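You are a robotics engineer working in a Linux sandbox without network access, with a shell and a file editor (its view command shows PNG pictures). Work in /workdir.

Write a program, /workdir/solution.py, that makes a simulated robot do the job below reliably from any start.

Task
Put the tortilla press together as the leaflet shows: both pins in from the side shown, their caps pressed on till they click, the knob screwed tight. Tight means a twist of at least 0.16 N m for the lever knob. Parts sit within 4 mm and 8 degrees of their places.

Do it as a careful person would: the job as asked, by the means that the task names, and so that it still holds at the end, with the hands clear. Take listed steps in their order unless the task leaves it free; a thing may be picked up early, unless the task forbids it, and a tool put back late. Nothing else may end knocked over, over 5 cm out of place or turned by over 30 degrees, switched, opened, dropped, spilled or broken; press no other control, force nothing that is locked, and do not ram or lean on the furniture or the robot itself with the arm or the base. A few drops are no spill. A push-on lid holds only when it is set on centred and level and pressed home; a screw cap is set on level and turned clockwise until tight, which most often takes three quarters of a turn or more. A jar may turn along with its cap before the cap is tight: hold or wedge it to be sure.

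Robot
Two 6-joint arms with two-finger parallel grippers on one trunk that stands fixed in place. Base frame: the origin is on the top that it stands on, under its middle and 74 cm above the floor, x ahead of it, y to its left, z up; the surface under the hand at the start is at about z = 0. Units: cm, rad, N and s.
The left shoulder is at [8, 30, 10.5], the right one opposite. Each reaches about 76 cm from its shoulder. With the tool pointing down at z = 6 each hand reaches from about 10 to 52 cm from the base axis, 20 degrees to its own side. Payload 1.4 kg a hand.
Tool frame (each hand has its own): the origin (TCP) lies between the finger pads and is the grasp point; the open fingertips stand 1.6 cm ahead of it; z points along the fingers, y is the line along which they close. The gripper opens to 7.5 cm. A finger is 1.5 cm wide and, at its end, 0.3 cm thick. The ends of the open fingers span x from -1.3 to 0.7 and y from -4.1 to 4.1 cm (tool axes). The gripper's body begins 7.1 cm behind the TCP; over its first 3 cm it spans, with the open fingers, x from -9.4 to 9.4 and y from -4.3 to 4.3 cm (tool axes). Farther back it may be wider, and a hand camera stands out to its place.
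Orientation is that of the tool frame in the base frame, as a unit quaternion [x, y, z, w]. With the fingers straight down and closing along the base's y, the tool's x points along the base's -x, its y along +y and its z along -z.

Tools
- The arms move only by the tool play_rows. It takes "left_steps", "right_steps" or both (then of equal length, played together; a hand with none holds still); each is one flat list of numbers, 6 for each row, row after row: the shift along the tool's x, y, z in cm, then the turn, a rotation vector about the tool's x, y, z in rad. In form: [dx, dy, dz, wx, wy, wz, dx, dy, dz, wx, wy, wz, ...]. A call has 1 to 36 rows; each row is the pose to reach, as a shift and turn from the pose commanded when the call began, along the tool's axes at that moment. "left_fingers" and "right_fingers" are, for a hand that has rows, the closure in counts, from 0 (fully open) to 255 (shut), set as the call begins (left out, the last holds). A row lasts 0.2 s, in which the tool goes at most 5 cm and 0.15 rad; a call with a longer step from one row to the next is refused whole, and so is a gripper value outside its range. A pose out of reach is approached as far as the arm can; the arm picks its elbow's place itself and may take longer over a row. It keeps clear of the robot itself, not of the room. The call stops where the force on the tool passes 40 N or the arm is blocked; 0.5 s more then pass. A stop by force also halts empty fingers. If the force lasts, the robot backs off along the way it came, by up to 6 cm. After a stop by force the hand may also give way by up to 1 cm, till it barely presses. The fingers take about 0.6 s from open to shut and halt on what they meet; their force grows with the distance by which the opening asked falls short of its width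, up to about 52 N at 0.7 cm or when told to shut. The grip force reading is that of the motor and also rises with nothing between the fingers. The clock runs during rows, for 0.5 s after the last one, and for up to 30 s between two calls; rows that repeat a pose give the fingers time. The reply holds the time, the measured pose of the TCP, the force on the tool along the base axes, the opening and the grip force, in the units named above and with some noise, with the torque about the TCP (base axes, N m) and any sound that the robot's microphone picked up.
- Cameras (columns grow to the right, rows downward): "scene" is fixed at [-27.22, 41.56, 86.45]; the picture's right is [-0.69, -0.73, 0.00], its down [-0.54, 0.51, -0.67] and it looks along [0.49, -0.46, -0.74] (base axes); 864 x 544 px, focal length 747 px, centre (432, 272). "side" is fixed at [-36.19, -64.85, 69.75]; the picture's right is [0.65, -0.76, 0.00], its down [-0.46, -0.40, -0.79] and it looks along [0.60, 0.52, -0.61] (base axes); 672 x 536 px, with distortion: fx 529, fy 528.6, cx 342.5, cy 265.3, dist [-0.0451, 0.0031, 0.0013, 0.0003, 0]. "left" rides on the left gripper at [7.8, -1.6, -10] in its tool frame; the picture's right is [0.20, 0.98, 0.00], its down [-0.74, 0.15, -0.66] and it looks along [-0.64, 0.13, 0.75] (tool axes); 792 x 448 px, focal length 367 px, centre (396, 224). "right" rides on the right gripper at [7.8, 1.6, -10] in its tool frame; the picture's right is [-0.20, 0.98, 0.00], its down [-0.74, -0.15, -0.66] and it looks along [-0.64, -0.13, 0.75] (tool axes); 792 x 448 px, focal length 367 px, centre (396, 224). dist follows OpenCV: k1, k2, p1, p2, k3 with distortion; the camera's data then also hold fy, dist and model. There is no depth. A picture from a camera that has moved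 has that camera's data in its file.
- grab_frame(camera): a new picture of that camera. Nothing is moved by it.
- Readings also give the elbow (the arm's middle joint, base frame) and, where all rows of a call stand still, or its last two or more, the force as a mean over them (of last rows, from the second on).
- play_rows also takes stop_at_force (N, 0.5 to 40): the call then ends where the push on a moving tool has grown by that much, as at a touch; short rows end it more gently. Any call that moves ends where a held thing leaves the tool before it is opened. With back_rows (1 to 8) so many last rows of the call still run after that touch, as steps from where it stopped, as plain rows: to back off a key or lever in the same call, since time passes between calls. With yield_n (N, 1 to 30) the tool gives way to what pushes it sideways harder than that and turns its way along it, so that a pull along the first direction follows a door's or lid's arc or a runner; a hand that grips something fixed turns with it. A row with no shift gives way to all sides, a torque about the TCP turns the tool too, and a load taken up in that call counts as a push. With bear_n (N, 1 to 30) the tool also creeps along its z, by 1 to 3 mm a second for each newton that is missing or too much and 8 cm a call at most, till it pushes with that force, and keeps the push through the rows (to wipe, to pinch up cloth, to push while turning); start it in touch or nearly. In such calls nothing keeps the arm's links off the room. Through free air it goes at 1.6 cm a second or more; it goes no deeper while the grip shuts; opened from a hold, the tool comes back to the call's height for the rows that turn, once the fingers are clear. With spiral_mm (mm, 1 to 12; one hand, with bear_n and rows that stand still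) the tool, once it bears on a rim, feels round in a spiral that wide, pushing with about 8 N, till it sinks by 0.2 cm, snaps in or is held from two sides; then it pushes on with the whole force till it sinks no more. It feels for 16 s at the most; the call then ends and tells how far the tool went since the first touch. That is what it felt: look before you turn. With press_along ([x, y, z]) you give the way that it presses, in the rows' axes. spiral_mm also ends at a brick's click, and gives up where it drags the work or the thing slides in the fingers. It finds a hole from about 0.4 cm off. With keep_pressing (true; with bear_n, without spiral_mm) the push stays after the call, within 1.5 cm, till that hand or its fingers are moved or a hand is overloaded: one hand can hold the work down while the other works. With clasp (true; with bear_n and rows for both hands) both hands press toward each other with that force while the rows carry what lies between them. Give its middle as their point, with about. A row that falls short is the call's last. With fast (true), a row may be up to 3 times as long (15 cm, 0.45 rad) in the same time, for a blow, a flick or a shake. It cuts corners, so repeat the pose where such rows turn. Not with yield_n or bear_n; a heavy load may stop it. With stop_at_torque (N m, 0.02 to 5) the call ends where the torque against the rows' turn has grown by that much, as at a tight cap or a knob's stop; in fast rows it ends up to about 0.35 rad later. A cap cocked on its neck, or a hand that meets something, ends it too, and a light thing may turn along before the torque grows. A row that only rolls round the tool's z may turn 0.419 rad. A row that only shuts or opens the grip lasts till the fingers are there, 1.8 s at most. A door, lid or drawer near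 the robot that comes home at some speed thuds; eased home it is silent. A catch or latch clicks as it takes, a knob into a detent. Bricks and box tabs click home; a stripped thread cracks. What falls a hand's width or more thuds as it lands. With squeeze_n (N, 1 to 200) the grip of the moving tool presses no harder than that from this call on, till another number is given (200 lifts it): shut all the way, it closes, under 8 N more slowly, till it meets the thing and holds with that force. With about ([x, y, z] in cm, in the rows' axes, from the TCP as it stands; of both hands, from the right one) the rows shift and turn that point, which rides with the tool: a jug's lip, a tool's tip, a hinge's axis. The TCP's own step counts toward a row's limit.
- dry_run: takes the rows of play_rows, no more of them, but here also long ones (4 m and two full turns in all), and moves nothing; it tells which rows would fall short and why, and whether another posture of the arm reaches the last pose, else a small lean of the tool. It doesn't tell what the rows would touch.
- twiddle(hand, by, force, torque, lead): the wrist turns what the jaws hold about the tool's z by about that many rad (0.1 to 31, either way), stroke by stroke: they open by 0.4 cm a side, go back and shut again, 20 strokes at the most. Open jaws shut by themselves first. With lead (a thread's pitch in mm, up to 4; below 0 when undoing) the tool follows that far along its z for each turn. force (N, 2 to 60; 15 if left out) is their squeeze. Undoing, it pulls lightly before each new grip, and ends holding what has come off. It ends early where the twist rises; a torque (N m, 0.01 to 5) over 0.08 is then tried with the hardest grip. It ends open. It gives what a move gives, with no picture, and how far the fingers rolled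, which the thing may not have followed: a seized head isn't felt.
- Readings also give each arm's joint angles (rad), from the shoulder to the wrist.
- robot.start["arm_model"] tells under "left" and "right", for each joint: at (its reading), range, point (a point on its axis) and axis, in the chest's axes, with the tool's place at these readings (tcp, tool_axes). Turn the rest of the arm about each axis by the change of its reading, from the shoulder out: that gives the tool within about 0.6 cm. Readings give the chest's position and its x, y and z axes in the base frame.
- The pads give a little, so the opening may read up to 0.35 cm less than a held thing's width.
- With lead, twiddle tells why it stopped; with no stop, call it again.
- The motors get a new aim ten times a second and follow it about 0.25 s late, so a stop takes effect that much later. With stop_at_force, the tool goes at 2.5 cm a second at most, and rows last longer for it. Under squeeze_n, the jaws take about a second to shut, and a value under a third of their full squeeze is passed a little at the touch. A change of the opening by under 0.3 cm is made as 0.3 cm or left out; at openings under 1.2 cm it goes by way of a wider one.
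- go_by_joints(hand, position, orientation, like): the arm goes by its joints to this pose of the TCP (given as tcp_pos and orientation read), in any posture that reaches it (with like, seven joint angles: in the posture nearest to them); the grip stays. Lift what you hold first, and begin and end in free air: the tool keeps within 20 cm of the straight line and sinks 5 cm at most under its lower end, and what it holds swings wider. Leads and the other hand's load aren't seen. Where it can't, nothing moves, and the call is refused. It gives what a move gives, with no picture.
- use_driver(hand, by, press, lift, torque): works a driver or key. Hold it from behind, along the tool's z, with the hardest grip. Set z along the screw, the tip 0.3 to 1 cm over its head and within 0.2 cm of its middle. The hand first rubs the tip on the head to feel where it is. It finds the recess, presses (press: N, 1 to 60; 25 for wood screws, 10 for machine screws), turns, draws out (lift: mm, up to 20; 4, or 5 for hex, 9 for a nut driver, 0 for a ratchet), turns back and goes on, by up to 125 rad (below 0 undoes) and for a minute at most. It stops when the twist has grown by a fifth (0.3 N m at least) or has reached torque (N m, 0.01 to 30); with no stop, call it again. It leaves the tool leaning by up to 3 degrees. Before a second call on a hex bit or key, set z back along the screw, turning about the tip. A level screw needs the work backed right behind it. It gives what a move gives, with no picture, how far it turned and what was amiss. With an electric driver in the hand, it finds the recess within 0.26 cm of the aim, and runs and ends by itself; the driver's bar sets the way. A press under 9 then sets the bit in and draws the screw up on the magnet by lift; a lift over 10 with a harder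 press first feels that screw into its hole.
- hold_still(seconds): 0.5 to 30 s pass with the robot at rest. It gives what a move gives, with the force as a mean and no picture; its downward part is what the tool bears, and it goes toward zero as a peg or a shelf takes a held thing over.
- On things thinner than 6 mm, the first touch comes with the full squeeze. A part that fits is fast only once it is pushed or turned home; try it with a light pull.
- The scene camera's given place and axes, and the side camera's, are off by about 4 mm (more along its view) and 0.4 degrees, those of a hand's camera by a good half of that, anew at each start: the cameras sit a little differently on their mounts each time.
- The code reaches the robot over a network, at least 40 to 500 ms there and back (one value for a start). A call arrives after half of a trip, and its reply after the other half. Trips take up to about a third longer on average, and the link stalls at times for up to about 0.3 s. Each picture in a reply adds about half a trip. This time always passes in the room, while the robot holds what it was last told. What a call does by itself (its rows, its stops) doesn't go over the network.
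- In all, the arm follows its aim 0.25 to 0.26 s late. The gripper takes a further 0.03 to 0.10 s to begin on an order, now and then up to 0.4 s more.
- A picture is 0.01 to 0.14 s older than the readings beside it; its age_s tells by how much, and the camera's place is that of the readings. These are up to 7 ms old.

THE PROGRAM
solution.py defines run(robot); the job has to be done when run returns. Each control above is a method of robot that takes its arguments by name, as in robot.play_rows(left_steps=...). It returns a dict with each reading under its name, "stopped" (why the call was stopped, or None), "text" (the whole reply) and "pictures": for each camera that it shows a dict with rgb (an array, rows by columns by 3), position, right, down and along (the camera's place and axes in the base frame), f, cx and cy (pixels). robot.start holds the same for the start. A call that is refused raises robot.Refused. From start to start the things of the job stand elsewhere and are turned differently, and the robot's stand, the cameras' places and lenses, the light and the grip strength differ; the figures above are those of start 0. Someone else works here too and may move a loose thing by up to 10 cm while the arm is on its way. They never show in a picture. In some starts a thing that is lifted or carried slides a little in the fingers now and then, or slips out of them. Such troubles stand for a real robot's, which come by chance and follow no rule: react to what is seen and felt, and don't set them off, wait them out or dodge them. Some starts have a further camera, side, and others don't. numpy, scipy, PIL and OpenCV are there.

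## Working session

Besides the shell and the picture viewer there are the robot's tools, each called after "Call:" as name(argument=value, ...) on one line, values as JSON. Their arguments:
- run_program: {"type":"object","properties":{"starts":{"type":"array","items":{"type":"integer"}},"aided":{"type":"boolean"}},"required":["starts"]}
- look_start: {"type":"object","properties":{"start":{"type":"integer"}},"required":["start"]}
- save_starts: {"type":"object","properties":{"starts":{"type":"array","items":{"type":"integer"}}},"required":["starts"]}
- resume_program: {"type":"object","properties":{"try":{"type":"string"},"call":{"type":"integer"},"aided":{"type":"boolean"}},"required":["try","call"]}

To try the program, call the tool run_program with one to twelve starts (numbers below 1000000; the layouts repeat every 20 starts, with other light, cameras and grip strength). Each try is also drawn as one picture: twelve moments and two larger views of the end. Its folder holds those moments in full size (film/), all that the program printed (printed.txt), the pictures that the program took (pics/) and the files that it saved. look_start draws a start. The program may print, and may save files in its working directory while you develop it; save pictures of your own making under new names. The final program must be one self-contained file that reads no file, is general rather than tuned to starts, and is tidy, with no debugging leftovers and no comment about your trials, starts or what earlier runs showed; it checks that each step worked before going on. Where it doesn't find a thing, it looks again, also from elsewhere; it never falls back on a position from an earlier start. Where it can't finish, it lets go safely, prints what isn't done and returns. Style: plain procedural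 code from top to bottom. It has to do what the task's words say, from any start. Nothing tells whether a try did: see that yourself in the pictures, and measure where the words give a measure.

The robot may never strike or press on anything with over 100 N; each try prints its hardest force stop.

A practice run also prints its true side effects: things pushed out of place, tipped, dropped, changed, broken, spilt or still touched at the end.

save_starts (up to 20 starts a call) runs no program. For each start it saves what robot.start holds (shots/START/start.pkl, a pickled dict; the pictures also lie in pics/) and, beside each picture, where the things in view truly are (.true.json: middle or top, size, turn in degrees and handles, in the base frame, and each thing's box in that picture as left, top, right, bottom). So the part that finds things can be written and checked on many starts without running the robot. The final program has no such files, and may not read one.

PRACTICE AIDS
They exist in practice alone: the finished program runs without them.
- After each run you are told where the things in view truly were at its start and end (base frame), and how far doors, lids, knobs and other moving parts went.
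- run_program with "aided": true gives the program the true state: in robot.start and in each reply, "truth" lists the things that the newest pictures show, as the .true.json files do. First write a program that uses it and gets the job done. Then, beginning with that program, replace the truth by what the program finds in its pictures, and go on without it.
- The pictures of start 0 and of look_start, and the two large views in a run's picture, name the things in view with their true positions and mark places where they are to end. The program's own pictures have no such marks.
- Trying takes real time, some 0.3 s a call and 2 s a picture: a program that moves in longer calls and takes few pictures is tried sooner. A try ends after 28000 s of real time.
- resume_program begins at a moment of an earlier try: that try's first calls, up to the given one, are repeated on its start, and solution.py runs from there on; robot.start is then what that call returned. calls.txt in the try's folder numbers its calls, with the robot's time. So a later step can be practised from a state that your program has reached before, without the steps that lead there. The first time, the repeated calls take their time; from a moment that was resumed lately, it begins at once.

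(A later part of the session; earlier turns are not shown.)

```bash
cd /workdir; cat src/c_vision.py
```

```text
# ---------------------------------------------------------------- fitting models to pictures

def project(pic, points):
    return points[..., :2] / np.maximum(points[..., 2:], 0.1) * pic['f'] + [pic['cx'] - 0.5, pic['cy'] - 0.5]


def add_gradients(pic):
    logs = np.log(cv2.GaussianBlur(pic['rgb'].astype(np.float32), (0, 0), 0.8) + 20)
    pic['colour'] = np.dstack([logs.mean(2), 1.2 * (logs[..., 0] - logs[..., 2]), 1.2 * (logs[..., 0] - logs[..., 1])])
    pic['gx'], pic['gy'] = cv2.Scharr(pic['colour'], -1, 1, 0) / 32, cv2.Scharr(pic['colour'], -1, 0, 1) / 32
    pic['light'] = np.exp(1.5 * pic['colour'][..., 0])
    pic['grain'] = 0.012 + 2 * float(np.median(norm(pic['gx'][::3, ::3], axis=2)))
    return pic


def mask_robot(pic):
    """Mark the pixels that show the robot itself."""
    mask, to_camera = np.zeros(pic['rgb'].shape[:2], np.uint8), inv(pic['pose'])
    for hand in HANDS:
        own = hand == pic['camera']
        opening = max(gap(hand), WIDTH[kind(held_by(hand))] - 0.1 if held_by(hand) else 0)
        rack = list(itertools.product((-5, 0.9), (-opening / 2 - 2.5, max(opening / 2 + 2.5, 3.8)), (-5.7, -8)))
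        for piece in finger_pieces(opening) + [rack]:
            corners = apply(to_camera @ tool_pose(hand), piece)
            if corners[:, 2].min() > 1:
                rim = cv2.convexHull(project(pic, corners).round().astype(np.int32))
                cv2.fillConvexPoly(mask, rim, 1)
                cv2.polylines(mask, [rim], True, 1, 5 if own else 9)
        if not own:
            for *centre, r in body_balls(hand, true_joints(hand), opening)[6:]:
                c = apply(to_camera, centre)
                if c[2] > 1.5 * r:
                    cv2.circle(mask, project(pic, c).round().astype(int).tolist(), int(r * pic['f'] / c[2]), 1, -1)
    pic['mask'] = mask
    pic.pop('maps', None)


def prepare(camera, raw):
    pic = dict(camera=camera, rgb=np.asarray(raw['rgb']), f=raw['f'], cx=raw['cx'], cy=raw['cy'], pose=camera_reading(raw))
    if raw.get('dist') is not None:
        lenses = [np.array([[raw['f'], 0, raw['cx'] - 0.5], [0, fy, raw['cy'] - 0.5], [0, 0, 1]])
                  for fy in (raw.get('fy', raw['f']), raw['f'])]
        pic['rgb'] = cv2.undistort(pic['rgb'], lenses[0], np.array(raw['dist'], float), None, lenses[1])
    if camera in HANDS:
        note_joints(camera, pic['pose'] @ inv(S[camera]['camera']))
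        pic['pose'] = tool_pose(camera) @ mount(camera)
    mask_robot(pic)
    return add_gradients(pic)


def snap(camera):
    pic = prepare(camera, S['robot'].grab_frame(camera=camera)['pictures'][camera])
    S['album'] = S['album'][-11:] + [{key: pic[key] for key in ('rgb', 'mask', 'pose', 'f', 'cx', 'cy')}]
    return pic


def edge_strength(gx, gy, nx, ny, grain):
    """How much the colours change across a direction rather than along it, from 0 to 1, and the raw change."""
    across, along = gx * nx + gy * ny, gy * nx - gx * ny
    across, along = [np.sqrt(np.einsum('...k,...k', g, g)) for g in (across, along)]
    return np.maximum(across - along, 0) / (across + grain), across


PAD = 100


def edge_maps(pic):
    """Blurred edge strength for eight directions, at half size and padded."""
    if 'maps' not in pic:
        layers = []
        for a in np.arange(8, dtype=np.float32) * np.float32(np.pi / 8):
            s = edge_strength(pic['gx'], pic['gy'], np.cos(a), np.sin(a), pic['grain'])[0]
            s[pic['mask'] > 0] = 0
            s = cv2.GaussianBlur(cv2.dilate(s, np.ones((3, 3))), (0, 0), 1.5)[::2, ::2]
            s = s - 0.5 * cv2.blur(s, (15, 15))
            s[pic['mask'][::2, ::2] > 0] = 0.12
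            layers.append(s)
        pic['maps'] = np.pad(np.array(layers), ((0, 0), (PAD, PAD), (PAD, PAD)), constant_values=0.12)
    return pic['maps']


def slide_template(maps, uv, normals, weights, reach):
    """The mean edge strength under a template for every shift of up to reach map cells."""
    layers = np.round(np.arctan2(normals[:, 1], normals[:, 0]) * 8 / np.pi).astype(int) % 8
    n = 2 * reach + 1
    corners = np.clip(np.round(uv / 2).astype(int) + PAD - reach, 0, [maps.shape[2] - n, maps.shape[1] - n])
    total = np.zeros((n, n), np.float32)
    for layer, (i, j), w in zip(layers.tolist(), corners.tolist(), (weights / weights.sum()).tolist()):
        total += w * maps[layer, j:j + n, i:i + n]
    return total


def edges_in_view(pic, shape, T, others=()):
    """The edge rows of a shape at pose T (camera axes) that nothing hides."""
    eye = inv(T)[:3, 3]
    edges = outline(shape, eye)
    points = apply(T, edges[:, :3])
    uv = project(pic, points).round().astype(int)
    height, width = pic['mask'].shape
    ok = (points[:, 2] > 1) & (uv > 3).all(1) & (uv < [width - 4, height - 4]).all(1)
    ok[ok] = pic['mask'][uv[ok, 1], uv[ok, 0]] == 0
    ok[ok] = ~hidden(shape, eye, edges[ok, :3])
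    for other, back in others:
        ok[ok] = ~hidden(other, back[:3, 3], apply(back, points[ok]))
    return edges[ok]


def draw_edges(pic, edges, T):
    """Edge points in camera axes and in the picture, with their normals there and their weights."""
    points = apply(T, edges[:, :3])
    uv = project(pic, points)
    along = project(pic, points + 0.01 * edges[:, 3:6] @ T[:3, :3].T) - uv
    weights = edges[:, 6] * np.clip(norm(along, axis=1) * 100 * points[:, 2] / pic['f'], 1e-3, 1)
    return points, uv, unit(along[:, ::-1] * [-1, 1]), weights


def pixel_rates(pic, points, normals, centre):
    """How far edge points move along their normals for a shift of their shape and a turn about centre."""
    g = np.column_stack([normals, -(normals * points[:, :2]).sum(1) / points[:, 2]]) * pic['f'] / points[:, 2:]
    return np.hstack([g, np.cross(points - centre, g)])


def edge_peaks(pic, uv, normals, reach):
    """Offsets and strengths of the picture's edges along each point's normal."""
    d = np.arange(-reach, reach + 0.1, 0.5)
    nx, ny = normals[:, :1].astype(np.float32), normals[:, 1:].astype(np.float32)
    x, y = (uv[:, :1] + nx * d).astype(np.float32), (uv[:, 1:] + ny * d).astype(np.float32)
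    gx, gy = [sum(cv2.remap(pic[g], x + k * ny, y - k * nx, cv2.INTER_CUBIC) for k in (-1.5, 0, 1.5)) / 3
              for g in ('gx', 'gy')]
    strength, raw = edge_strength(gx, gy, nx[..., None], ny[..., None], pic['grain'])
    strength *= cv2.remap(pic['mask'], x, y, cv2.INTER_NEAREST) == 0
    raw *= cv2.remap(pic['light'], x, y, cv2.INTER_CUBIC)
    a, b, c = raw[:, :-2], raw[:, 1:-1], raw[:, 2:]
    peak = (b > a) & (b >= c)
    return d[1:-1] + peak * 0.25 * (a - c) / np.minimum(a - 2 * b + c, -1e-9), strength[:, 1:-1] * peak


def refine(pic, shape, T, prior, info, others, widths):
    """Pull a pose onto the picture's edges. Gives the pose, how well it matches, and its information."""
    score, H = 0., info
    for width in widths:
        edges = edges_in_view(pic, shape, T, others)
        if len(edges) < 12:
            return T, 0., info
        _, uv, normals, weights = draw_edges(pic, edges, T)
        offsets, strengths = edge_peaks(pic, uv, normals, int(2.5 * width + 1))
        each = np.arange(len(uv))
        for _ in range(5):
            points = apply(T, edges[:, :3])
            misses = offsets - ((project(pic, points) - uv) * normals).sum(1)[:, None]
            votes = strengths * np.exp(-0.5 * (misses / width) ** 2)
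            best = votes.argmax(1)
            A, w = pixel_rates(pic, points, normals, T[:3, 3]), weights * votes[each, best] / width ** 2
            H = A.T @ (A * w[:, None]) + info
            T = moved(T, np.linalg.solve(H, A.T @ (w * misses[each, best]) + info @ diff(T, prior)))
            score = (weights * votes[each, best]).sum() / (weights.sum() + 3)
    return T, score, H


def locate(pic, shape, prior, cov, others=(), tries=40):
    """The best fit of a shape near a prior pose: rough guesses are slid over the picture, the best refined."""
    rng, info = np.random.default_rng(0), inv(cov)
    edges = edges_in_view(pic, shape, prior, others)
    if len(edges) < 12:
        return prior, 0., info
    edges = edges[rng.permutation(len(edges))[:160]]
    points, uv, normals, weights = draw_edges(pic, edges, prior)
    middle = np.average(points, 0, weights)
    G = pixel_rates(pic, np.array([middle, middle]), np.eye(2), prior[:3, 3])
    pixel_cov = G @ cov @ G.T
    K = cov @ G.T @ inv(pixel_cov)
    A = pixel_rates(pic, points, normals, prior[:3, 3])
    rough = [(np.inf, prior)]
    if np.sqrt(((A @ cov) * A).sum(1).max()) > 2.5:
        reach = int(min(PAD - 1, 2 + 1.5 * np.sqrt(pixel_cov.diagonal().max())))
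        shifts = 2 * np.dstack(np.meshgrid(*[np.arange(-reach, reach + 1)] * 2))
        cost = 0.003 * ((shifts @ inv(pixel_cov)) * shifts).sum(2)
        for k, d in enumerate(rng.standard_normal((tries, 6)) @ np.linalg.cholesky(cov).T):
            d = (d - K @ G @ d) * (k > 0)
            _, uv, normals, weights = draw_edges(pic, edges, moved(prior, d))
            scores = slide_template(edge_maps(pic), uv, normals, weights, reach) - cost
            best = np.unravel_index(scores.argmax(), scores.shape)
            goal = np.average(uv, 0, weights) + shifts[best]
            for _ in range(3):
                d = d + K @ (goal - np.average(project(pic, apply(moved(prior, d), edges[:, :3])), 0, weights))
            rough.append((scores[best], moved(prior, d)))
        rough.sort(key=lambda guess: -guess[0])

    def merit(fit):
        return fit[1] - 0.003 * diff(prior, fit[0]) @ info @ diff(prior, fit[0])

    best = max((refine(pic, shape, T, prior, info, others, (3.5, 2.2, 1.5)) for _, T in rough[:6]), key=merit)
    return refine(pic, shape, best[0], prior, info, others, (1.5, 1.5))


def in_the_way(pic, name=None):
    """The known things but one, each with the camera's pose in its axes."""
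    return [(MODELS[kind(other)], inv(place(other)) @ pic['pose']) for other in S['things'] if other != name]


GOOD_FIT = dict(base=0.42, plate=0.42, lever=0.42, pin=0.36, cap=0.4, knob=0.36)


def match(pic, name, new=False):
    """Fit a thing in a picture near where it is believed to be: a score (0: not there) and the filter's update."""
    hand = pic['camera'] if pic['camera'] in HANDS else None

    def pose_of(x):
        return inv(tool_pose(hand, x) @ mount(hand, x) if hand else pic['pose']) @ place(name, x)

    prior, J, cov = predict(pose_of, set(slots_of(hand or 'table') + slots_of(name)))
    if hand:
        pic['pose'] = tool_pose(hand) @ mount(hand)
    else:
        cov = cov + spread(np.eye(3), 0.7, 0.4)
    loose = np.degrees(np.sqrt(np.trace(cov[3:, 3:]))) > 3
    T, score, H = locate(pic, MODELS[kind(name)], prior, cov, in_the_way(pic, name), 100 if loose else 25)
    surprise = diff(prior, T) @ inv(cov) @ diff(prior, T)
    if parent(name) == 'table':
        score = min(score, likeness(pic, kind(name), T, new))
    seen = score > GOOD_FIT[kind(name)] and surprise < 45
    trace('match', pic, name, prior, T, score, surprise, seen)
    return score * seen, (pose_of, J, cov, T, inv(H))


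def observe(pic, name):
    """Learn from a picture where a thing is, allowing that it may have been pushed or have slid. False if it isn't seen."""
    score, update = match(pic, name)
    before, held = S['P'].copy(), parent(name) in HANDS
    if held:
        blind_to_tilt = kind(name) == ('lever' if pic['camera'] == parent(name) else 'pin')
        doubt(name, (0.4, 0.08, 0.4), 0.5 if blind_to_tilt else (1.5, 8, 0.5))
    else:
        doubt(name, (0.8, 0.8, 0.05), (0.5, 0.5, 6))
    loose_score, loose_update = match(pic, name)
    if loose_score > score + (0.1 if held else 0.05):
        score, update = loose_score, loose_update
    else:
        S['P'] = before
    if score:
        correct(*update)
    trace('observe', pic, name, score, update is loose_update)
    return score > 0


def observe_fingers(pic):
    """Learn how the camera sits on its mount from the wide open fingers."""
    hand = pic['camera']

    def pose_of(x):
        return inv(mount(hand, x))

    bare = dict(pic, mask=np.zeros_like(pic['mask']))
    bare.pop('maps', None)
    bare['mask'][int(pic['cy'] + 0.38 * pic['f']):] = 1
    prior, J, cov = predict(pose_of, ARM_SLOT[hand] + MOUNT)
    cov = cov + spread(prior[:3, :3], (0.03, 0.01, 0.06), 0.15)
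    T, score, H = locate(bare, OPEN_FINGERS, prior, cov, tries=20)
    if score > 0.4:
        correct(pose_of, J, cov, T, inv(H))
        pic['pose'] = tool_pose(hand) @ mount(hand)
        mask_robot(pic)
    trace('fingers', hand, score, S['x'][ARM_SLOT[hand] + MOUNT])


# ---------------------------------------------------------------- finding things

def colours_at(pic, T, points):
    """Brightness, red over blue and red over green (logarithms) at those of a thing's points that are in view."""
    uv = project(pic, apply(T, points)).round().astype(int)
    uv = uv[(uv >= 0).all(1) & (uv < pic['mask'].shape[::-1]).all(1)]
    uv = uv[pic['mask'][uv[:, 1], uv[:, 0]] == 0]
    return pic['colour'][uv[:, 1], uv[:, 0]]


def is_red(colours):
    return (colours[..., 2] > 0.6) & (colours[..., 2] > 0.72 * colours[..., 1])


def share_in_view(pic, shape, T):
    eye = inv(T)[:3, 3]
    return len(edges_in_view(pic, shape, T)) / max(1, (~hidden(shape, eye, outline(shape, eye)[:, :3])).sum())


def likeness(pic, what, T, new=True):
    """A bound on a fit's score: a cap is red, the knob brown and a pin grey; a pin has a head, the plate a knuckle."""
    cloud = np.array(list(itertools.product((-0.5, 0, 0.5), repeat=3))) * dict(knob=2, pin=(5, 0.2, 0.2)).get(what, 1)
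    colours = colours_at(pic, T, cloud + MIDDLE[what])
    warmth = colours[:, 1]
    right = dict(cap=is_red(colours), knob=(warmth > 0.4) & ~is_red(colours), pin=np.abs(warmth - 0.25) < 0.5).get(what)
    if right is not None and right.sum() <= 0.55 * len(right):
        return 0.
    if what in TELLING_END:
        share = share_in_view(pic, TELLING_END[what], T)
        if new or share > 0.6:
            score = refine(pic, TELLING_END[what], T, T, 1e9 * np.eye(6), (), (1.5,))[1]
            return score * min(1, 0.3 + share) + dict(pin=0.05, plate=0.2)[what]
    return 1.


def top_view(pic, corner, size, z, scale):
    """The picture laid onto the level z: its columns run along x and its rows along y, scale to the cm."""
    x, y = np.meshgrid(*[corner[k] + np.arange(int(size[k] * scale)) / scale for k in (0, 1)])
    points = apply(inv(pic['pose']), np.dstack([x, y, np.full_like(x, z)]))
    uv = project(pic, points).astype(np.float32)
    blur = np.clip(0.4 * pic['f'] / np.median(norm(points, axis=2)) / scale, 0.3, 3)
    rgb = cv2.remap(cv2.GaussianBlur(pic['rgb'], (0, 0), blur), uv, None, cv2.INTER_LINEAR, borderMode=cv2.BORDER_REPLICATE)
    mask = cv2.remap(pic['mask'], uv, None, cv2.INTER_NEAREST, borderValue=1)
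    mask[points[..., 2] < 1] = 1
    return add_gradients(dict(rgb=rgb, mask=mask))


def find_trays(pics):
    """The two dark blue trays: rectangles that are blue inside and have wood round them."""
    corner, size, scale, evidence, views = np.array([0., -75.]), (70, 150), 2, 0, 0.2
    for pic in pics:
        top = top_view(pic, corner, size, 1.2, scale)
        warmth = top['colour'][..., 1]
        views = views + (top['mask'] == 0)
        evidence = evidence + (top['mask'] == 0) * (np.clip(-warmth / 0.2, 0, 1) - np.clip((warmth - 0.45) / 0.2, 0, 1))
    x, y = np.meshgrid(*[np.arange(-25 * scale, 25 * scale + 1) / scale] * 2)
    headings, scores = np.arange(-21, 21.1, 1.5), []
    for a in headings:
        out = (np.abs(apply(turn(z=-a), np.dstack([x, y, 0 * x]))[..., :2]) - TRAY_HALF).max(2)
        kernel = np.select([out < -2, out < 0, out < 2], [0.2, 1, -0.7], 0)
        scores.append(cv2.filter2D((evidence / views).astype(np.float32), -1, kernel / np.abs(kernel).sum()))
    scores, found = np.array(scores), []
    for _ in HANDS:
        k, j, i = np.unravel_index(scores.argmax(), scores.shape)
        if scores[k, j, i] < 0.125:
            return False
        found.append(shift(*(corner + np.array([i, j]) / scale)) @ turn(z=headings[k]))
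        scores[:, max(0, j - 40 * scale):j + 40 * scale] = -1
    S['trays'] = dict(zip(HANDS, sorted(found, key=lambda T: -T[1, 3])))
    return True


SEARCH = dict(base=(5, 6), plate=(5, 6), lever=(5, 4), pin=(12, 6), cap=(16, 15), knob=(10, 360))  # scale, heading step


def lying(what, x, y, a):
    """The pose of a thing that lies with its middle over x, y."""
    return shift(x, y, floor_at((x, y)) * (what != 'base') + REST_HEIGHT[what]) @ turn(z=a) @ shift(-MIDDLE[what][0])


def sweep(pic, what, centre, half):
    """Rough places of a lying thing within half of centre: its outline is slid over a top view at every heading."""
    (scale, step), shape, eye = SEARCH[what], MODELS[what], pic['pose'][:3, 3]
    cells = np.ceil(np.array(half) / (0.25 * eye[2] + 2)).astype(int)
    cell = np.array(half) / cells
    rim = norm(shape['edges'][:, :3] - MIDDLE[what], axis=1).max() + 1.5
    corner, z = np.array(centre[:2]) - half - rim, apply(lying(what, *centre[:2], 0), MIDDLE[what])[2]
    top = top_view(pic, corner, 2 * (np.array(half) + rim), z, scale)
    maps, reach, found = edge_maps(top), int(cell.max() * scale / 2) + 1, []
    for index in np.ndindex(*cells):
        middle = corner + rim + (2 * np.array(index) + 1) * cell
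        (i0, j0), (i1, j1) = ((middle + np.outer((-1, 1), cell) - corner) * scale).astype(int)
        if top['mask'][j0:j1 + 1, i0:i1 + 1].all():
            continue
        for a in range(0, 360, step):
            T = lying(what, *middle, a)
            local_eye = apply(inv(T), eye)
            edges = outline(shape, local_eye)
            edges = edges[::len(edges) // 300 + 1]
            edges = edges[~hidden(shape, local_eye, edges[:, :3])]
            rays = apply(T, np.array([edges[:, :3], edges[:, :3] + 0.01 * edges[:, 3:6]])) - eye
            uv, ahead = (eye[:2] + rays[..., :2] * (z - eye[2]) / rays[..., 2:] - corner) * scale
            weights = edges[:, 6] * np.clip(norm(ahead - uv, axis=1) * 100 / scale, 1e-3, 1)
            scores = slide_template(maps, uv, (ahead - uv)[:, ::-1] * [-1, 1], weights, reach)
            for _ in range(2):
                j, i = np.unravel_index(scores.argmax(), scores.shape)
                found.append((scores[j, i], *(middle + (np.array([i, j]) - reach) * 2 / scale), a))
                cv2.circle(scores, (int(i), int(j)), scale, -1, -1)
    distinct = []
    for _, x, y, a in sorted(found, reverse=True):
        if len(distinct) < 8 and all(np.hypot(x - u, y - v) > 1.5 or abs(wrap(a - b)) > 25 for u, v, b in distinct):
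            distinct.append((x, y, a))
    return distinct


def red_spots(pic, centre, half):
    """The middles of red patches of a cap's size."""
    corner, scale = np.array(centre[:2]) - half, 6
    top = top_view(pic, corner, 2 * np.array(half), 1.2, scale)
    red = (is_red(top['colour']) & (top['mask'] == 0)).astype(np.uint8)
    _, _, stats, middles = cv2.connectedComponentsWithStats(cv2.morphologyEx(red, cv2.MORPH_CLOSE, np.ones((3, 3))))
    return [corner + m / scale for m, area in zip(middles[1:], stats[1:, cv2.CC_STAT_AREA] / scale ** 2) if 1 < area < 9]


def search(pic, what, centre, half):
    """Fits (score, pose) of a lying thing within half of centre, the best first."""
    if what == 'cap':
        rough = [guess for spot in red_spots(pic, centre, half)[:6] for guess in sweep(pic, what, spot, (0.6, 0.6))[:4]]
    else:
        rough = sweep(pic, what, centre, half)
    to_camera, shape, fits = inv(pic['pose']), MODELS[what], []
    height, tilt, widths = (0.7, 3, (5, 3.5, 2.2, 1.5)) if pic['camera'] in HANDS else (0.2, 0.5, (2.2, 1.5, 1))
    for x, y, a in rough:
        prior = to_camera @ lying(what, x, y, a)
        info = inv(spread(prior[:3, :3], (1, 1, height), (tilt, tilt, 8)))
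        T, score, _ = refine(pic, shape, prior, prior, info, (), widths)
        score = min(score * min(1, 0.4 + share_in_view(pic, shape, T)), likeness(pic, what, T))
        if score > 0.2:
            ray = pic['pose'][:3, :3] @ apply(T, MIDDLE[what])
            z = apply(lying(what, x, y, a), MIDDLE[what])[2]
            x, y, _ = pic['pose'][:3, 3] + ray * (z - pic['pose'][2, 3]) / ray[2]
            fits.append((score, lying(what, x, y, heading(pic['pose'] @ T))))
    return sorted(fits, key=lambda fit: -fit[0])
```

```bash
cd /workdir; cat src/a_geometry.py
```

```text
"""Put the tortilla press together in the leaflet's order: plate, pin, cap, lever, pin, cap, knob.

Every part has a solid model whose edges are fitted to the hand cameras' pictures. One Kalman filter
turns these fits into the parts' places and the errors of the arms' readings. While one hand fits a
part, the other one watches. Lengths are in cm, angles in degrees unless they are joint angles.
"""
import itertools

import cv2
import numpy as np
from numpy.linalg import inv, norm
from scipy.spatial import ConvexHull
from scipy.spatial.transform import Rotation

HANDS = ('left', 'right')
OTHER = {'left': 'right', 'right': 'left'}
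SIDE = {'left': 1, 'right': -1}
S = {}  # what is known: the robot, its last reply, the arms, the trays, the things and the filter


# ---------------------------------------------------------------- poses

def unit(v):
    v = np.asarray(v, float)
    return v / np.maximum(norm(v, axis=-1, keepdims=True), 1e-12)


def rotm(w):
    return cv2.Rodrigues(np.array(w, float))[0]


def rotv(R):
    return Rotation.from_matrix(R).as_rotvec()


def frame(p=(0, 0, 0), R=np.eye(3)):
    T = np.eye(4)
    T[:3, :3], T[:3, 3] = R, p
    return T


def shift(x=0., y=0., z=0.):
    return frame((x, y, z))


def turn(x=0., y=0., z=0.):
    return frame(R=rotm(np.radians([x, y, z])))


def apply(T, p):
    return np.asarray(p, float) @ np.swapaxes(T[..., :3, :3], -1, -2) + (T[:3, 3] if T.ndim == 2 else T[:, None, :3, 3])


def diff(A, B):
    """Shift and rotation vector that lead from pose A to pose B, in the outer axes."""
    return np.concatenate([B[:3, 3] - A[:3, 3], rotv(B[:3, :3] @ A[:3, :3].T)])


def moved(T, d):
    return frame(T[:3, 3] + d[:3], rotm(d[3:]) @ T[:3, :3])


def wrap(angle):
    return (angle + 180) % 360 - 180


def heading(T):
    return np.degrees(np.arctan2(T[1, 0], T[0, 0]))


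def level(T):
    return frame(T[:3, 3]) @ turn(z=heading(T))


def spread(axes, shifts, turns):
    """Covariance of a pose that is uncertain along and about the given axes."""
    A = np.zeros((6, 6))
    A[:3, :3], A[3:, 3:] = axes * shifts, axes * np.radians(turns)
    return A @ A.T


# ---------------------------------------------------------------- solid models
# An edge row holds a point, the edge's direction, the two faces' normals and a weight.

EDGE_STEP = 0.2


def hull(corners, weight=1.):
    corners = np.array(corners, float)
    shell = ConvexHull(corners)
    sharp, edges = {}, []
    for face, (triangle, neighbours) in enumerate(zip(shell.simplices, shell.neighbors)):
        for k in range(3):
            n1, n2 = shell.equations[face, :3], shell.equations[neighbours[k], :3]
            if n1 @ n2 < 0.95:
                sharp[tuple(sorted(np.delete(triangle, k)))] = n1, n2
    for (i, j), (n1, n2) in sorted(sharp.items()):
        d = corners[j] - corners[i]
        n = int(norm(d) / EDGE_STEP + 0.5)
        edges += [[*(corners[i] + d * (k + 0.5) / n), *d / norm(d), *n1, *n2, weight] for k in range(n)]
    return dict(planes=np.unique(shell.equations.round(6), axis=0), edges=np.array(edges), sides=[])


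def box(xs, ys, zs, weight=1.):
    return hull(list(itertools.product(xs, ys, zs)), weight)


def spokes(axis, n):
    u = unit(np.cross(axis, [0.3, 0.5, 0.81]))
    t = np.linspace(0, 2 * np.pi, n, endpoint=False)[:, None]
    return u * np.cos(t) + np.cross(axis, u) * np.sin(t)


def circle(centre, axis, r, weight):
    d = spokes(axis, max(20, int(2 * np.pi * r / EDGE_STEP)))
    return np.c_[centre + r * d, np.cross(axis, d), d, np.tile(axis, (len(d), 1)), np.full(len(d), weight)]


def rod(p, q, r, r_end=None, rims=(1, 1), weight=1.):
    """A cylinder or cone from p to q; rims are the weights of its two end circles."""
    p, q, r_end = np.array(p, float), np.array(q, float), r_end or r
    axis, n = unit(q - p), 48 if r > 3 else 16
    d = spokes(axis, n)
    normals = unit(d + axis * (r - r_end) / norm(q - p))
    planes = np.r_[np.c_[normals, -((p + r * np.cos(np.pi / n) * d) * normals).sum(1)],
                   [np.r_[-axis, axis @ p], np.r_[axis, -axis @ q]]]
    edges = np.r_[circle(p, -axis, r, rims[0]), circle(q, axis, r_end, rims[1])]
    return dict(planes=planes, edges=edges[edges[:, 12] > 0], sides=[(p, q, r, r_end, weight)])


def bore(centre, axis, r=0.33, weight=2.):
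    return dict(planes=None, edges=circle(np.array(centre, float), np.array(axis, float), r, weight), sides=[])


def model(*solids):
    """Join convex solids, leaving out the edges that are buried or lie flush in a face."""
    full = [s for s in solids if s['planes'] is not None]
    planes = np.concatenate([s['planes'] for s in full])
    first = np.cumsum([0] + [len(s['planes']) for s in full[:-1]])
    edges = [s['edges'] for s in solids if s['planes'] is None]
    for k, solid in enumerate(full):
        e = solid['edges']
        filled = np.zeros(len(e), int)
        for a, b in ((1, -1), (-1, 1), (1, 1)):
            probes = e[:, :3] + 0.05 * (a * e[:, 6:9] + b * e[:, 9:12])
            depth = np.maximum.reduceat(probes @ planes[:, :3].T + planes[:, 3], first, 1)
            filled += (np.delete(depth, k, 1) < 0).any(1)
        edges.append(e[filled % 2 == 0])
    return dict(planes=planes.astype(np.float32), first=first, sides=[x for s in solids for x in s['sides']],
                edges=np.concatenate(edges)[:, [0, 1, 2, 3, 4, 5, 12]])


# Each part's x runs along it and its z is up. On the base, x leads from the low hinge to the tall one;
# the leaflet has the pins go in along +y.
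LOW, TALL = (-10.21, 3.36), (10.455, 6.55)  # x and z of the hinge bores
LUG_IN, LUG_OUT = 1.65, 2.65                # the lugs' faces, from the middle
HEAD, PIN_TIP, CAP_HALF = 0.71, 7.39, 0.93  # from the middle of a pin's head and of a cap
STUD, BOSS_TOP, STUD_TOP = -22.15, 0.84, 1.98
TRAY_HALF, TRAY_FLOOR = np.array([17.5, 14.]), 0.4


def base_model():
    solids = [rod((0, 0, 1.52), (0, 0, 2.29), 8.25, rims=(0.4, 0.6)),
              box((-11.8, -6), (-LUG_OUT, LUG_OUT), (1.27, 2.09)), box((6, 12), (-LUG_OUT, LUG_OUT), (1.27, 2.09)),
              box((9.345, 11.565), (-LUG_IN, LUG_IN), (2.09, 5.6)),
              box((-11.69, -11.24), (-LUG_IN, LUG_IN), (2.09, 3.51)),
              box((11.41, 11.87), (-LUG_IN, LUG_IN), (2.09, 6.7))]
    for (x, z), s in itertools.product((LOW, TALL), (1, -1)):
        solids += [rod((x, s * LUG_IN, z), (x, s * LUG_OUT, z), 1.25, rims=(1.5, 1.5)),
                   box((x - 1.11, x + 1.11), (s * LUG_IN, s * LUG_OUT), (2.09, z)),
                   bore((x, s * LUG_OUT, z), (0, 1, 0)), bore((x, s * LUG_IN, z), (0, 1, 0))]
    return model(*solids)


def plate_model():
    rib = [(x, y, z) for y in (-0.58, 0.58) for x, z in ((-7.1, 0.58), (7.1, 0.58), (-6.2, 3.3), (6.2, 3.3))]
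    return model(rod((0, 0, 0), (0, 0, 0.58), 8.25, rims=(0.2, 0.8)), hull(rib, 0.7),
                 box((-10.2, -7), (-1.57, 1.57), (0.55, 1.22)),
                 rod((-10.2, -1.57, 1.05), (-10.2, 1.57, 1.05), 1., rims=(2, 2), weight=2),
                 *[bore((-10.2, y, 1.05), (0, 1, 0)) for y in (-1.57, 1.57)])


def lever_model():
    return model(box((STUD, 0), (-0.7, 0.7), (-0.79, 0.79), 0.6),
                 rod((0, -1.56, 0), (0, 1.56, 0), 0.95, rims=(2, 2), weight=2),
                 rod((STUD, 0, -0.92), (STUD, 0, BOSS_TOP), 1.39, rims=(1.5, 1.5), weight=2),
                 rod((STUD, 0, BOSS_TOP), (STUD, 0, STUD_TOP), 0.36, rims=(0.5, 0.5)),
                 *[bore((0, y, 0), (0, 1, 0)) for y in (-1.56, 1.56)])


def pin_model():
    return model(rod((-HEAD, 0, 0), (HEAD, 0, 0), 0.85), rod((HEAD, 0, 0), (PIN_TIP - 0.1, 0, 0), 0.29, rims=(0.3, 0.5)))


def cap_model():
    return model(rod((-CAP_HALF, 0, 0), (CAP_HALF, 0, 0), 0.85), bore((CAP_HALF, 0, 0), (1, 0, 0), 0.29, 0.5))


def knob_model():
    return model(rod((0, 0, 0), (0, 0, 1.25), 1.3, rims=(1, 0)), rod((0, 0, 1.25), (0, 0, 1.73), 1.3, 1.8, rims=(0, 0)),
                 rod((0, 0, 1.73), (0, 0, 3.15), 1.8, rims=(0, 0)), bore((0, 0, 1.73), (0, 0, 1), 1.8, 0.5),
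                 rod((0, 0, 3.15), (0, 0, 3.35), 1.8, 1.72, rims=(0, 0)), bore((0, 0, 3.35), (0, 0, 1), 1.72, 0.5),
                 rod((0, 0, 3.35), (0, 0, 3.8), 1.72, 0.6, rims=(0, 0)))


def finger_pieces(opening):
    """Corners of the convex pieces of both fingers, in the tool's axes."""
    layers = [(1.6, -0.5, 0.6, 0, 0.3), (-1.22, -2.6, 0.78, 0, 0.64), (-5.5, -6.2, 0.82, 0.25, 2.36)]
    return [[(x, s * (opening / 2 + 0.04 + y), z) for z, x0, x1, y0, y1 in layers[k:k + 2] for x in (x0, x1) for y in (y0, y1)]
            for s in (1, -1) for k in (0, 1)]


MODELS = dict(base=base_model(), plate=plate_model(), lever=lever_model(), pin=pin_model(), cap=cap_model(),
              knob=knob_model())
TELLING_END = dict(pin=model(rod((-HEAD, 0, 0), (HEAD, 0, 0), 0.85)),
                   plate=model(rod((-10.2, -1.57, 1.05), (-10.2, 1.57, 1.05), 1.),
                               box((-10.2, -7), (-1.57, 1.57), (0.55, 1.22), 0.3)))
OPEN_FINGERS = model(*[hull(piece) for piece in finger_pieces(7.5)])
THINGS = ('base', 'plate', 'lever', 'pin 1', 'pin 2', 'cap 1', 'cap 2', 'knob')
REST_HEIGHT = dict(base=0, plate=0, lever=0.95, pin=0.87, cap=0.85, knob=0)  # of the origin over what it lies on
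WIDTH = dict(base=5.3, plate=1.16, lever=1.4, pin=1.7, cap=1.7, knob=3.6)  # where it is gripped
MIDDLE = dict(base=(0, 0, 2.3), plate=(0, 0, 0.6), lever=(-11, 0, 0), pin=(3, 0, 0), cap=(0, 0, 0), knob=(0, 0, 2))


def kind(name):
    return name.split()[0]


def hidden(shape, eye, points):
    """Which points the shape hides from an eye, or each from its own eye, all in the shape's axes."""
    N = shape['planes']
    start = eye.astype(np.float32) @ N[:, :3].T + N[:, 3] + np.float32(0.02)
    slope = (points - eye).astype(np.float32) @ N[:, :3].T
    entering = slope < -1e-7
    t = -start / np.where(np.abs(slope) <= 1e-7, np.float32(1e-7), slope)
    enter = np.maximum.reduceat(np.where(entering, t, 0), shape['first'], 1)
    leave = np.minimum.reduceat(np.where(entering, 1, t), shape['first'], 1)
    return (np.maximum(enter, 0) < np.minimum(leave, 1)).any(1)


def distance_to(shape, points):
    """A lower bound on the distance of points from the shape."""
    return np.maximum.reduceat(points @ shape['planes'][:, :3].T + shape['planes'][:, 3], shape['first'], 1).min(1)


def outline(shape, eye):
    """The shape's edges and the contours of its round sides: rows of point, direction and weight."""
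    pieces = [shape['edges']]
    for p, q, r, r_end, weight in shape['sides']:
        length = norm(q - p)
        axis = (q - p) / length
        along = (eye - p) @ axis
        out = eye - p - along * axis
        c = (r + (r_end - r) * along / length) / norm(out)
        if abs(c) < 1:
            n = max(1, int(length / EDGE_STEP + 0.5))
            out = out / norm(out)
            across = np.sqrt(1 - c * c) * np.cross(axis, out)
            for d in (c * out + across, c * out - across):
                a, b = p + r * d, q + r_end * d
                side = np.empty((n, 7))
                side[:, :3] = a + (b - a) * (np.arange(n)[:, None] + 0.5) / n
                side[:, 3:6], side[:, 6] = (b - a) / norm(b - a), weight
                pieces.append(side)
    return np.concatenate(pieces)
```

```bash
cd /workdir; cat src/d_motion.py; cat dev/stress.py; cat dev/stress_lever.py
```

```text
# ---------------------------------------------------------------- keeping clear

BERTH = 1.2  # extra room between one arm and the thick parts of the other


def rim_distance(points):
    """How far points are from the nearest tray rim, seen from above."""
    return np.min([np.abs((np.abs(apply(inv(T), points)[..., :2]) - TRAY_HALF).max(-1) + 0.6) - 0.6
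                   for T in S['trays'].values()], 0)


def room_distance(points):
    """How far points are from the table, the trays, the trunk, and the room left to whatever stands round the trays."""
    x, y, z = np.moveaxis(points, -1, 0)
    left, right = [S['trays'][hand][:2, 3] for hand in HANDS]
    beyond = np.maximum(y - left[1], right[1] - y) - TRAY_HALF[1]
    far = max(left[0], right[0]) + TRAY_HALF[0]
    return np.min([z - TRAY_FLOOR, np.maximum(rim_distance(points), z - 1.6),
                   np.maximum(2.5 - beyond, z - 7.5), np.maximum(7 - beyond, z - 12.5),
                   np.maximum((far + 0.5 * z - x) / 1.12, np.abs(y - (left[1] + right[1]) / 2) - 23),
                   np.hypot(x + 0.3 * np.maximum(z - 8, 0), y) - np.where(z < 10, 5.5, 3.5)], 0)


def things_distance(points, ignore=()):
    d = np.full(len(points), 20.)
    for name in S['things']:
        if name not in ignore:
            local = apply(inv(place(name)), points)
            corners = MODELS[kind(name)]['edges'][:, :3]
            near = (np.maximum(corners.min(0) - local, local - corners.max(0)) < 10).all(1)
            if near.any():
                d[near] = np.minimum(d[near], distance_to(MODELS[kind(name)], local[near]))
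    return d


def between(a, b):
    """The least gap between each ball of a and the balls of b."""
    return (norm(a[..., None, :3] - b[..., None, :, :3], axis=-1) - b[..., None, :, 3]).min(-1) - a[..., 3]


def claimed(hand):
    """The balls round an arm where it is and where it is about to go."""
    return body_balls(hand, [true_joints(hand)] + S[hand]['ahead'], gap(hand)).reshape(-1, 4)


def clearance(hand, joints, opening, ignore=()):
    """The room left round an arm for each row of true joint angles. Fingers and load may come 1 cm nearer than the rest."""
    held = held_by(hand)
    balls = body_balls(hand, joints, opening)
    wrist, shoulder = [balls[:, k, :2] - balls[:, -1, :2] for k in (17, -2)]
    room = np.minimum(between(balls[:, HAND_BALLS], balls[:, SHOULDER_BALLS]).min(1), (wrist * unit(shoulder)).sum(1) - 8)
    allowance = np.zeros(balls.shape[1])
    allowance[FINGER_BALLS], allowance[SHOULDER_BALLS] = 1, 9
    if held and held not in ignore:
        points = MODELS[kind(held)]['edges'][:, :3]
        points = apply(relative(held, hand), points[::len(points) // 40 + 1])
        cargo = apply(chain(hand, joints)[0], points)
        balls = np.hstack([balls, np.pad(cargo, ((0, 0), (0, 0), (0, 1)))])
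        allowance = np.r_[allowance, np.ones(len(points))]
    things = things_distance(balls[..., :3].reshape(-1, 3), (held, *ignore)).reshape(balls.shape[:2])
    fixed = np.minimum(room_distance(balls[..., :3]), things) - balls[..., 3] + allowance
    if OTHER[hand] not in ignore:
        other = claimed(OTHER[hand])
        fixed = np.min([fixed, between(balls, other) - BERTH * (balls[..., 3] > 3),
                        between(balls, other[other[:, 3] > 3]) - BERTH], 0)
    return np.minimum(room, fixed.min(1))


def can_be_at(hand, T, opening, ignore=(), margin=0.1, room=0.7):
    """Whether a hand reaches a pose and has room there, once the other arm is out of the way."""
    q, spare = solve_arm(hand, T)
    return spare > margin and clearance(hand, [q], opening, (OTHER[hand], *ignore))[0] > room


# ---------------------------------------------------------------- moving

STIFFNESS = np.array([8000, 8000, 8000, 1000, 1000, 1000.])  # of the joints, N cm a rad
STICTION = np.array([6, 10, 12, 7, 4, 4]) / 1000             # rad
DOWN = frame(R=np.diag([-1., 1, -1]))


def take_in(reply):
    """Note a reply's readings, and whether a click was heard."""
    S['reply'] = reply
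    sounds = ' '.join(line for line in reply['text'].split('\n') if line.startswith('heard'))
    S['clicked'] |= 'snap' in sounds or 'click' in sounds
    for hand in HANDS:
        note_joints(hand, tool_reading(reply, hand))
    return reply


def lose(name, words):
    """Forget a thing that has fallen, but for the spot where the search for it will begin."""
    T = place(name)
    S['lost'][name] = lying(kind(name), *apply(T, MIDDLE[kind(name)])[:2], heading(T))
    del S['things'][name]
    raise RuntimeError(f'the {kind(name)} {words}')


def check_grips():
    for hand in HANDS:
        name = held_by(hand)
        if name and gap(hand) < 0.5 * WIDTH[kind(name)]:
            lose(name, f'slipped out of the {hand} hand')


def play(paths, **options):
    """Lead one or both hands through lists of poses as they are read. False if that was cut short."""
    n = max(map(len, paths.values()))
    for first in range(0, n, 20):
        part = {hand: [poses[k * len(poses) // n] for k in range(first, min(n, first + 20))]
                for hand, poses in paths.items()}
        steps = {hand + '_steps': [float(v) for T in poses for v in diff(np.eye(4), inv(S[hand]['command']) @ T)]
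                 for hand, poses in part.items()}
        reply = take_in(S['robot'].play_rows(**steps, **options))
        cut = reply['stopped'] or 'out of reach' in reply['text']
        for hand, poses in part.items():
            S[hand]['command'] = tool_reading(reply, hand) if cut else poses[-1]
        trace('play', part, options, reply)
        if cut:
            take_in(S['robot'].hold_still(seconds=0.5))
        check_grips()
        if cut:
            return False
    return True


def rows(hand, stations, pace=4.):
    """Rows of at most pace cm from the commanded pose through a list of true joint angles."""
    q = solve_arm(hand, S[hand]['command'], S[hand]['q'])[0]
    q, poses = q + joint_errors(hand, q, S['x']), [S[hand]['command']]
    for goal in stations:
        n, longest = 0, 2
        while longest > 1:
            n = max(n + 1, int(n * longest))
            leg = [as_read(hand, step) for step in np.linspace(q, goal, n + 1)[1:]]
            longest = max(max(norm(d[:3]) / pace, norm(d[3:]) / 0.14) for d in map(diff, poses[-1:] + leg, leg))
        q, poses = goal, poses + leg
    return poses[1:]


def joints_at(hand, T):
    q, margin = solve_arm(hand, T, S[hand]['q'])
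    if margin < -0.06:
        raise RuntimeError(f'the {hand} hand cannot reach')
    return q


def straight(hand, T):
    """Joint angles along the straight line from where the tool is to T."""
    here = tool_pose(hand)
    d = diff(here, T)
    n = int(max(norm(d[:3]) / 3, norm(d[3:]) / 0.13)) + 1
    return [joints_at(hand, moved(here, d * (k + 1) / n)) for k in range(n)]


def glide(hand, T, pace=1.5, **options):
    return play({hand: rows(hand, straight(hand, T), pace)}, **options)


def dither(q):
    """A fading tremble about q that frees the joints from their friction."""
    return [q + a * STICTION for a in (1, 1, -0.75, -0.75, 0.5, 0.5, -0.25, -0.25, 0)]


def creep(hand, *stations):
    """Go slowly through joint angles that may lie beyond a touch, trembling at each."""
    return play({hand: rows(hand, [q for station in stations for q in dither(station)], 0.4)})


def settle(hand, T, tolerance=0.1, pace=1.5):
    """Bring the tool to T through free air, and take out what it rests off its command."""
    for _ in range(4):
        stations = straight(hand, T)
        if not play({hand: rows(hand, stations + dither(stations[-1]), pace)}):
            return False
        miss = diff(tool_pose(hand), T)
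        trace('settle', hand, miss)
        if norm(miss[:3]) > 2:
            return False
        miss = norm(miss * [1, 1, 1, 5, 5, 5])
        command = S[hand]['command']
        S[hand]['command'] = moved(command, np.clip(miss / 0.2, 0.3, 1) * diff(command, tool_reading(S['reply'], hand)))
        if miss < tolerance:
            break
    return miss < 0.3


def pushing(hand, T, point, force):
    """The joint angles to command so that the springy arm, held up at T, pushes on a point without tilting."""
    q = joints_at(hand, T)
    _, axes, points = chain(hand, q)
    return q + np.cross(axes, point - points) @ force / STIFFNESS


def relax(*hands):
    """Command the hands to where they are, so that they stop pushing."""
    play({hand: rows(hand, [true_joints(hand)], 1.5) for hand in hands})


def fingers(hand, opening):
    return {hand + '_fingers': int(round(255 * (1 - opening / 7.5)))}


def set_fingers(hand, opening, **options):
    play({hand: [S[hand]['command']] * 3}, **fingers(hand, opening), **options)


def raised(hand, q, z):
    T = chain(hand, q)[0]
    limits = S[hand]['range']
    return np.clip(solve_arm(hand, shift(z=max(0, z - T[2, 3])) @ T, q)[0], np.minimum(q, limits[:, 0] + 0.1),
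                   np.maximum(q, limits[:, 1] - 0.1))


def route(hand, goal, opening):
    """Stations in joint angles that lead to goal clear of everything, or None: direct, raised, or found by random trees."""
    start, limits, rng = true_joints(hand), S[hand]['range'], S['rng']
    ends = clearance(hand, [start, goal], opening) - 0.4

    def free(*stations):
        joints = np.vstack([np.linspace(a, b, int(np.abs(b - a).max() / 0.04) + 2) for a, b in zip(stations, stations[1:])])
        needed = np.min([end + 8 * np.abs(joints - q)[:, :5].max(1) for end, q in zip(ends, (start, goal))], 0)
        return (clearance(hand, joints, opening) > np.minimum(needed, 2.5)).all()

    if free(start, goal):
        return [goal]
    for z in (9, 12, 15, 19):
        stations = [raised(hand, start, z), raised(hand, goal, z), goal]
        if free(start, *stations):
            return stations
    trees = [[start]], [[goal]]
    for k in range(300):
        path = trees[k % 2][rng.integers(len(trees[k % 2]))]
        q = np.clip(path[-1] + rng.normal(0, 0.25, 6) - (0, 0.1, 0, 0, 0, 0), limits[:, 0] + 0.1, limits[:, 1] - 0.1)
        if -1.2 < q[0] < 1.6 and q[2] > 0.8 and 0.6 < q[4] < 2.5 and free(path[-1], q):
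            trees[k % 2].append(path + [q])
            meeting = min(trees[1 - k % 2], key=lambda other: norm((other[-1] - q)[:4]))
            if free(q, meeting[-1]):
                stations = (path + [q] + meeting[::-1])[::1 - 2 * (k % 2)]
                for j in range(len(stations) - 2, 0, -1):
                    if free(stations[j - 1], stations[j + 1]):
                        del stations[j]
                return stations[1:]
    return None


def go_to(hand, goal, opening):
    """Take a free way to joint angles. Empty fingers go to an opening: before the way if narrower, after it if wider."""
    before = gap(hand)
    opening = before if opening is None else opening
    stations = clearance(hand, [goal], opening)[0] > 0.4 and route(hand, goal, min(before, opening))
    if not stations:
        return False
    if opening < before - 0.3:
        set_fingers(hand, opening)
    if not play({hand: rows(hand, [q for q in stations for _ in range(2)][:-1], 2 if held_by(hand) else 4.8)}):
        return False
    reading = tool_reading(S['reply'], hand)
    if norm(diff(S[hand]['command'], reading)[:3]) > 0.5:
        S[hand]['command'] = reading
    if opening > before + 0.3:
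        set_fingers(hand, opening)
    return True


def idle(hand):
    return not held_by(hand) and not S[hand]['ahead']


def travel(hand, T, opening=None, ask=True):
    """Go to T by a free way, asking the other hand to make room if need be."""
    goal, margin = solve_arm(hand, T)
    for _ in range(3 * (margin > 0)):
        if go_to(hand, goal, opening):
            return
        if ask and idle(OTHER[hand]):
            park(OTHER[hand])
    raise RuntimeError(f'the {hand} hand found no free way')


def approach(hand, poses, opening=None):
    """Travel to the first pose, where the hand is clear of the work, and keep the room for the others free."""
    withdraw(hand)
    joints = [solve_arm(hand, T)[0] for T in poses]
    if between(body_balls(hand, joints, gap(hand)), claimed(OTHER[hand])).min() < 3 and idle(OTHER[hand]):
        park(OTHER[hand])
    travel(hand, poses[0], opening)
    S[hand]['ahead'] = joints


def withdraw(hand):
    """Go straight back to where the last approach ended."""
    joints, S[hand]['ahead'] = S[hand]['ahead'], []
    if joints:
        glide(hand, chain(hand, joints[0])[0], 1)


def park(hand):
    """Take a hand out of the other one's way, to hang over its own side."""
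    if abs(tool_pose(hand)[1, 3]) < 27 or tool_pose(hand)[2, 3] < 9:
        travel(hand, shift(30, SIDE[hand] * 31, 16) @ DOWN @ turn(y=-15), ask=False)


# ---------------------------------------------------------------- looking

def landmarks(name, T=None, near=None, within=4.):
    """Some points on a thing, where it is or at a pose: all over it, or near a place."""
    points = apply(place(name) if T is None else T, MODELS[kind(name)]['edges'][:, :3])
    if near is not None:
        points = points[norm(points - near, axis=1) < within]
    return points[::len(points) // 16 + 1]


def view_costs(hand, joints, marks, side, distance, opening):
    """How badly each posture serves to see marks ({thing: points}) from a side and a distance, and the room it lacks."""
    points, owners = np.vstack(list(marks.values())), np.repeat(list(marks), [len(p) for p in marks.values()])
    tools, camera = chain(hand, joints)[0], mount(hand)
    eyes, local = (tools @ camera)[:, :3, 3], apply(inv(tools), points)
    seen = apply(inv(camera), local)
    angles = np.arctan2(seen[..., :2], seen[..., 2:])
    outside = np.maximum(np.abs(angles) - (0.72, 0.45), 0).sum(2)
    lost = hidden(model(*map(hull, finger_pieces(opening))), camera[:3, 3], local.reshape(-1, 3))
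    starts, ends = np.repeat(eyes, len(points), 0), np.tile(points, (len(eyes), 1))
    for name in S['things']:
        back = inv(place(name))
        lost |= hidden(MODELS[kind(name)], apply(back, starts), apply(back, ends)) & np.tile(owners != name, len(eyes))
    for *centre, r in body_balls(OTHER[hand], true_joints(OTHER[hand]), gap(OTHER[hand]))[HAND_BALLS]:
        along = np.clip(((centre - starts) * (ends - starts)).sum(1) / ((ends - starts) ** 2).sum(1), 0, 1)
        lost |= norm(starts + along[:, None] * (ends - starts) - centre, axis=1) < 0.9 * r
    lost = lost.reshape(outside.shape) | (outside > 0) | (angles[..., 1] > 0.3)
    sights = eyes - points.mean(0)
    ranges = norm(sights, axis=1) / distance
    lack = np.maximum(np.maximum(3.3 - clearance(hand, joints, opening), (9 if opening > 7 else 6) - tools[:, 2, 3]), 0)
    cost = 2 * np.maximum(ranges, ranges ** -3) + (np.arccos(0.9999 * unit(sights) @ unit(side)) / 0.6) ** 2
    cost += 5 * (lost + outside).mean(1) + 0.7 * angles[..., 0].mean(1) ** 2 + lack
    return cost + 1.5 * (1 + tools[:, 2, 2]) ** 2 + 0.15 * norm(joints - true_joints(hand), axis=1), lack


def viewpoint(hand, marks, *wishes):
    """True joint angles for a good view, bred from random postures; None if none has room."""
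    rng, errors = S['rng'], joint_errors(hand, S[hand]['q'], S['x'])
    low = np.maximum(S[hand]['range'][:, 0] + errors + 0.12, (-1, -9, 0.85, -9, 0.7, -9))
    high = np.minimum(S[hand]['range'][:, 1] + errors - 0.12, (1.45, 9, 9, 9, 2.4, 9))
    out = np.vstack(list(marks.values())).mean(0) - S[hand]['point'][0]
    facing = np.arctan2(out[1], out[0]) * S[hand]['axis'][0][2]
    best = rng.normal((facing, 0.1, 1.8, 1, 1.57, 0), (0.4, 0.4, 0.4, 0.3, 0.3, 1.3), (500, 6))
    for step in (0, 0.2, 0.14, 0.08, 0.04):
        joints = np.repeat(best, 500 // len(best), 0)
        joints = np.clip(joints + rng.normal(0, step, (500, 6)) * (0.6, 0.7, 0.7, 1, 1, 2), low, high)
        cost, lack = view_costs(hand, joints, marks, *wishes)
        best = joints[np.argsort(cost)[:25]]
    k = np.argmin(cost + 99 * (lack > 0.3))
    return joints[k] if lack[k] <= 0.3 else None


def view(hand, marks, side, distance, opening=1.3):
    """Take a picture of marks with an empty hand's camera."""
    for _ in range(3):
        goal = viewpoint(hand, marks, side, distance, opening)
        if goal is not None and go_to(hand, goal, opening):
            pic = snap(hand)
            if gap(hand) > 7.45:
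                observe_fingers(pic)
            return pic
    return None


import time
def stress(name, cycles, seconds, where=(0.3, 1.0)):
    rng = np.random.default_rng(); hand = USER[name]; t0 = time.time()
    def pick():
        pick_up(name, [[place('base') @ shift(z=z) @ SEAT[name] for z in (0, CLEAR[name])]])
    def drop():
        goal = holding(name, place('base') @ shift(-0.4*np.sign(HINGE[name][0]), 0, CLEAR[name]) @ SEAT[name])
        park(OTHER[hand])
        poses = rows(hand, route(hand, solve_arm(hand, goal)[0], gap(hand)), 1.)
        u = rng.uniform(*where); j = max(1, int(np.ceil(min(1, u) * len(poses))))
        play({hand: poses[:j]})
        roll = rng.choice([0, 0, 0, 25, -25, 50, -50]) * (name == 'lever') + rng.normal(0, 3); pitch = rng.normal(0, 3)
        T = holding(name, shift(z=abs(roll) / 30) @ place(name) @ shift(MIDDLE[name][0]) @ turn(x=roll, y=pitch) @ shift(-MIDDLE[name][0]))
        if can_be_at(hand, T, 4, [name], 0.03, 0): glide(hand, T)
        else: roll = 0
        say('DROP', name, u, roll, apply(relative(name, 'base'), MIDDLE[name]))
        S['robot'].play_rows(**{hand + '_steps': [0.] * 12}, **fingers(hand, 4.5))
        set_fingers(hand, 0)
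        say('DROP FAILED')
    for cycle in range(cycles + 1):
        for k, slack in enumerate((1.25, 1.25, 1.25, 0.6)):
            if attempt('pick', pick): break
            attempt('draw back', regroup, slack)
        else:
            say('GAVE UP', cycle); return False
        t = W['all']['press lever' if name == 'lever' else 'upper press plate']
        say('HELD', name, cycle, 'after', k, 'gap', gap(hand), 'yaw', t['yaw'] + 90, 'believed', heading(place(name)), 'wall %.0f' % (time.time() - t0))
        if cycle == cycles or time.time() - t0 > seconds: return True
        attempt('drop', drop)
        attempt('draw back', regroup, 1.25)
import time
def stress(name, cycles, seconds, where=(0.3, 1.0)):
    rng = np.random.default_rng(); hand = USER[name]; t0 = time.time()
    def pick():
        pick_up(name, [[place('base') @ shift(z=z) @ SEAT[name] for z in (0, CLEAR[name])]])
    def drop():
        goal = holding(name, place('base') @ shift(-0.4*np.sign(HINGE[name][0]), 0, CLEAR[name]) @ SEAT[name])
        park(OTHER[hand])
        poses = rows(hand, route(hand, solve_arm(hand, goal)[0], gap(hand)), 1.)
        u = rng.uniform(*where); j = max(1, int(np.ceil(min(1, u) * len(poses))))
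        play({hand: poses[:j]})
        roll = rng.choice([0, 0, 0, 25, -25, 50, -50]) * (name == 'lever') + rng.normal(0, 3); pitch = rng.normal(0, 3)
        T = holding(name, shift(z=abs(roll) / 30) @ place(name) @ shift(MIDDLE[name][0]) @ turn(x=roll, y=pitch) @ shift(-MIDDLE[name][0]))
        if can_be_at(hand, T, 4, [name], 0.03, 0): glide(hand, T)
        else: roll = 0
        say('DROP', name, u, roll, apply(relative(name, 'base'), MIDDLE[name]))
        S['robot'].play_rows(**{hand + '_steps': [0.] * 12}, **fingers(hand, 4.5))
        set_fingers(hand, 0)
        say('DROP FAILED')
    for cycle in range(cycles + 1):
        for k, slack in enumerate((1.25, 1.25, 1.25, 0.6)):
            if attempt('pick', pick): break
            attempt('draw back', regroup, slack)
        else:
            say('GAVE UP', cycle); return False
        t = W['all']['press lever' if name == 'lever' else 'upper press plate']
        say('HELD', name, cycle, 'after', k, 'gap', gap(hand), 'yaw', t['yaw'] + 90, 'believed', heading(place(name)), 'wall %.0f' % (time.time() - t0))
        if cycle == cycles or time.time() - t0 > seconds: return True
        attempt('drop', drop)
        attempt('draw back', regroup, 1.25)
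stress('lever', 8, 1700, (0.35, 1.15))
```

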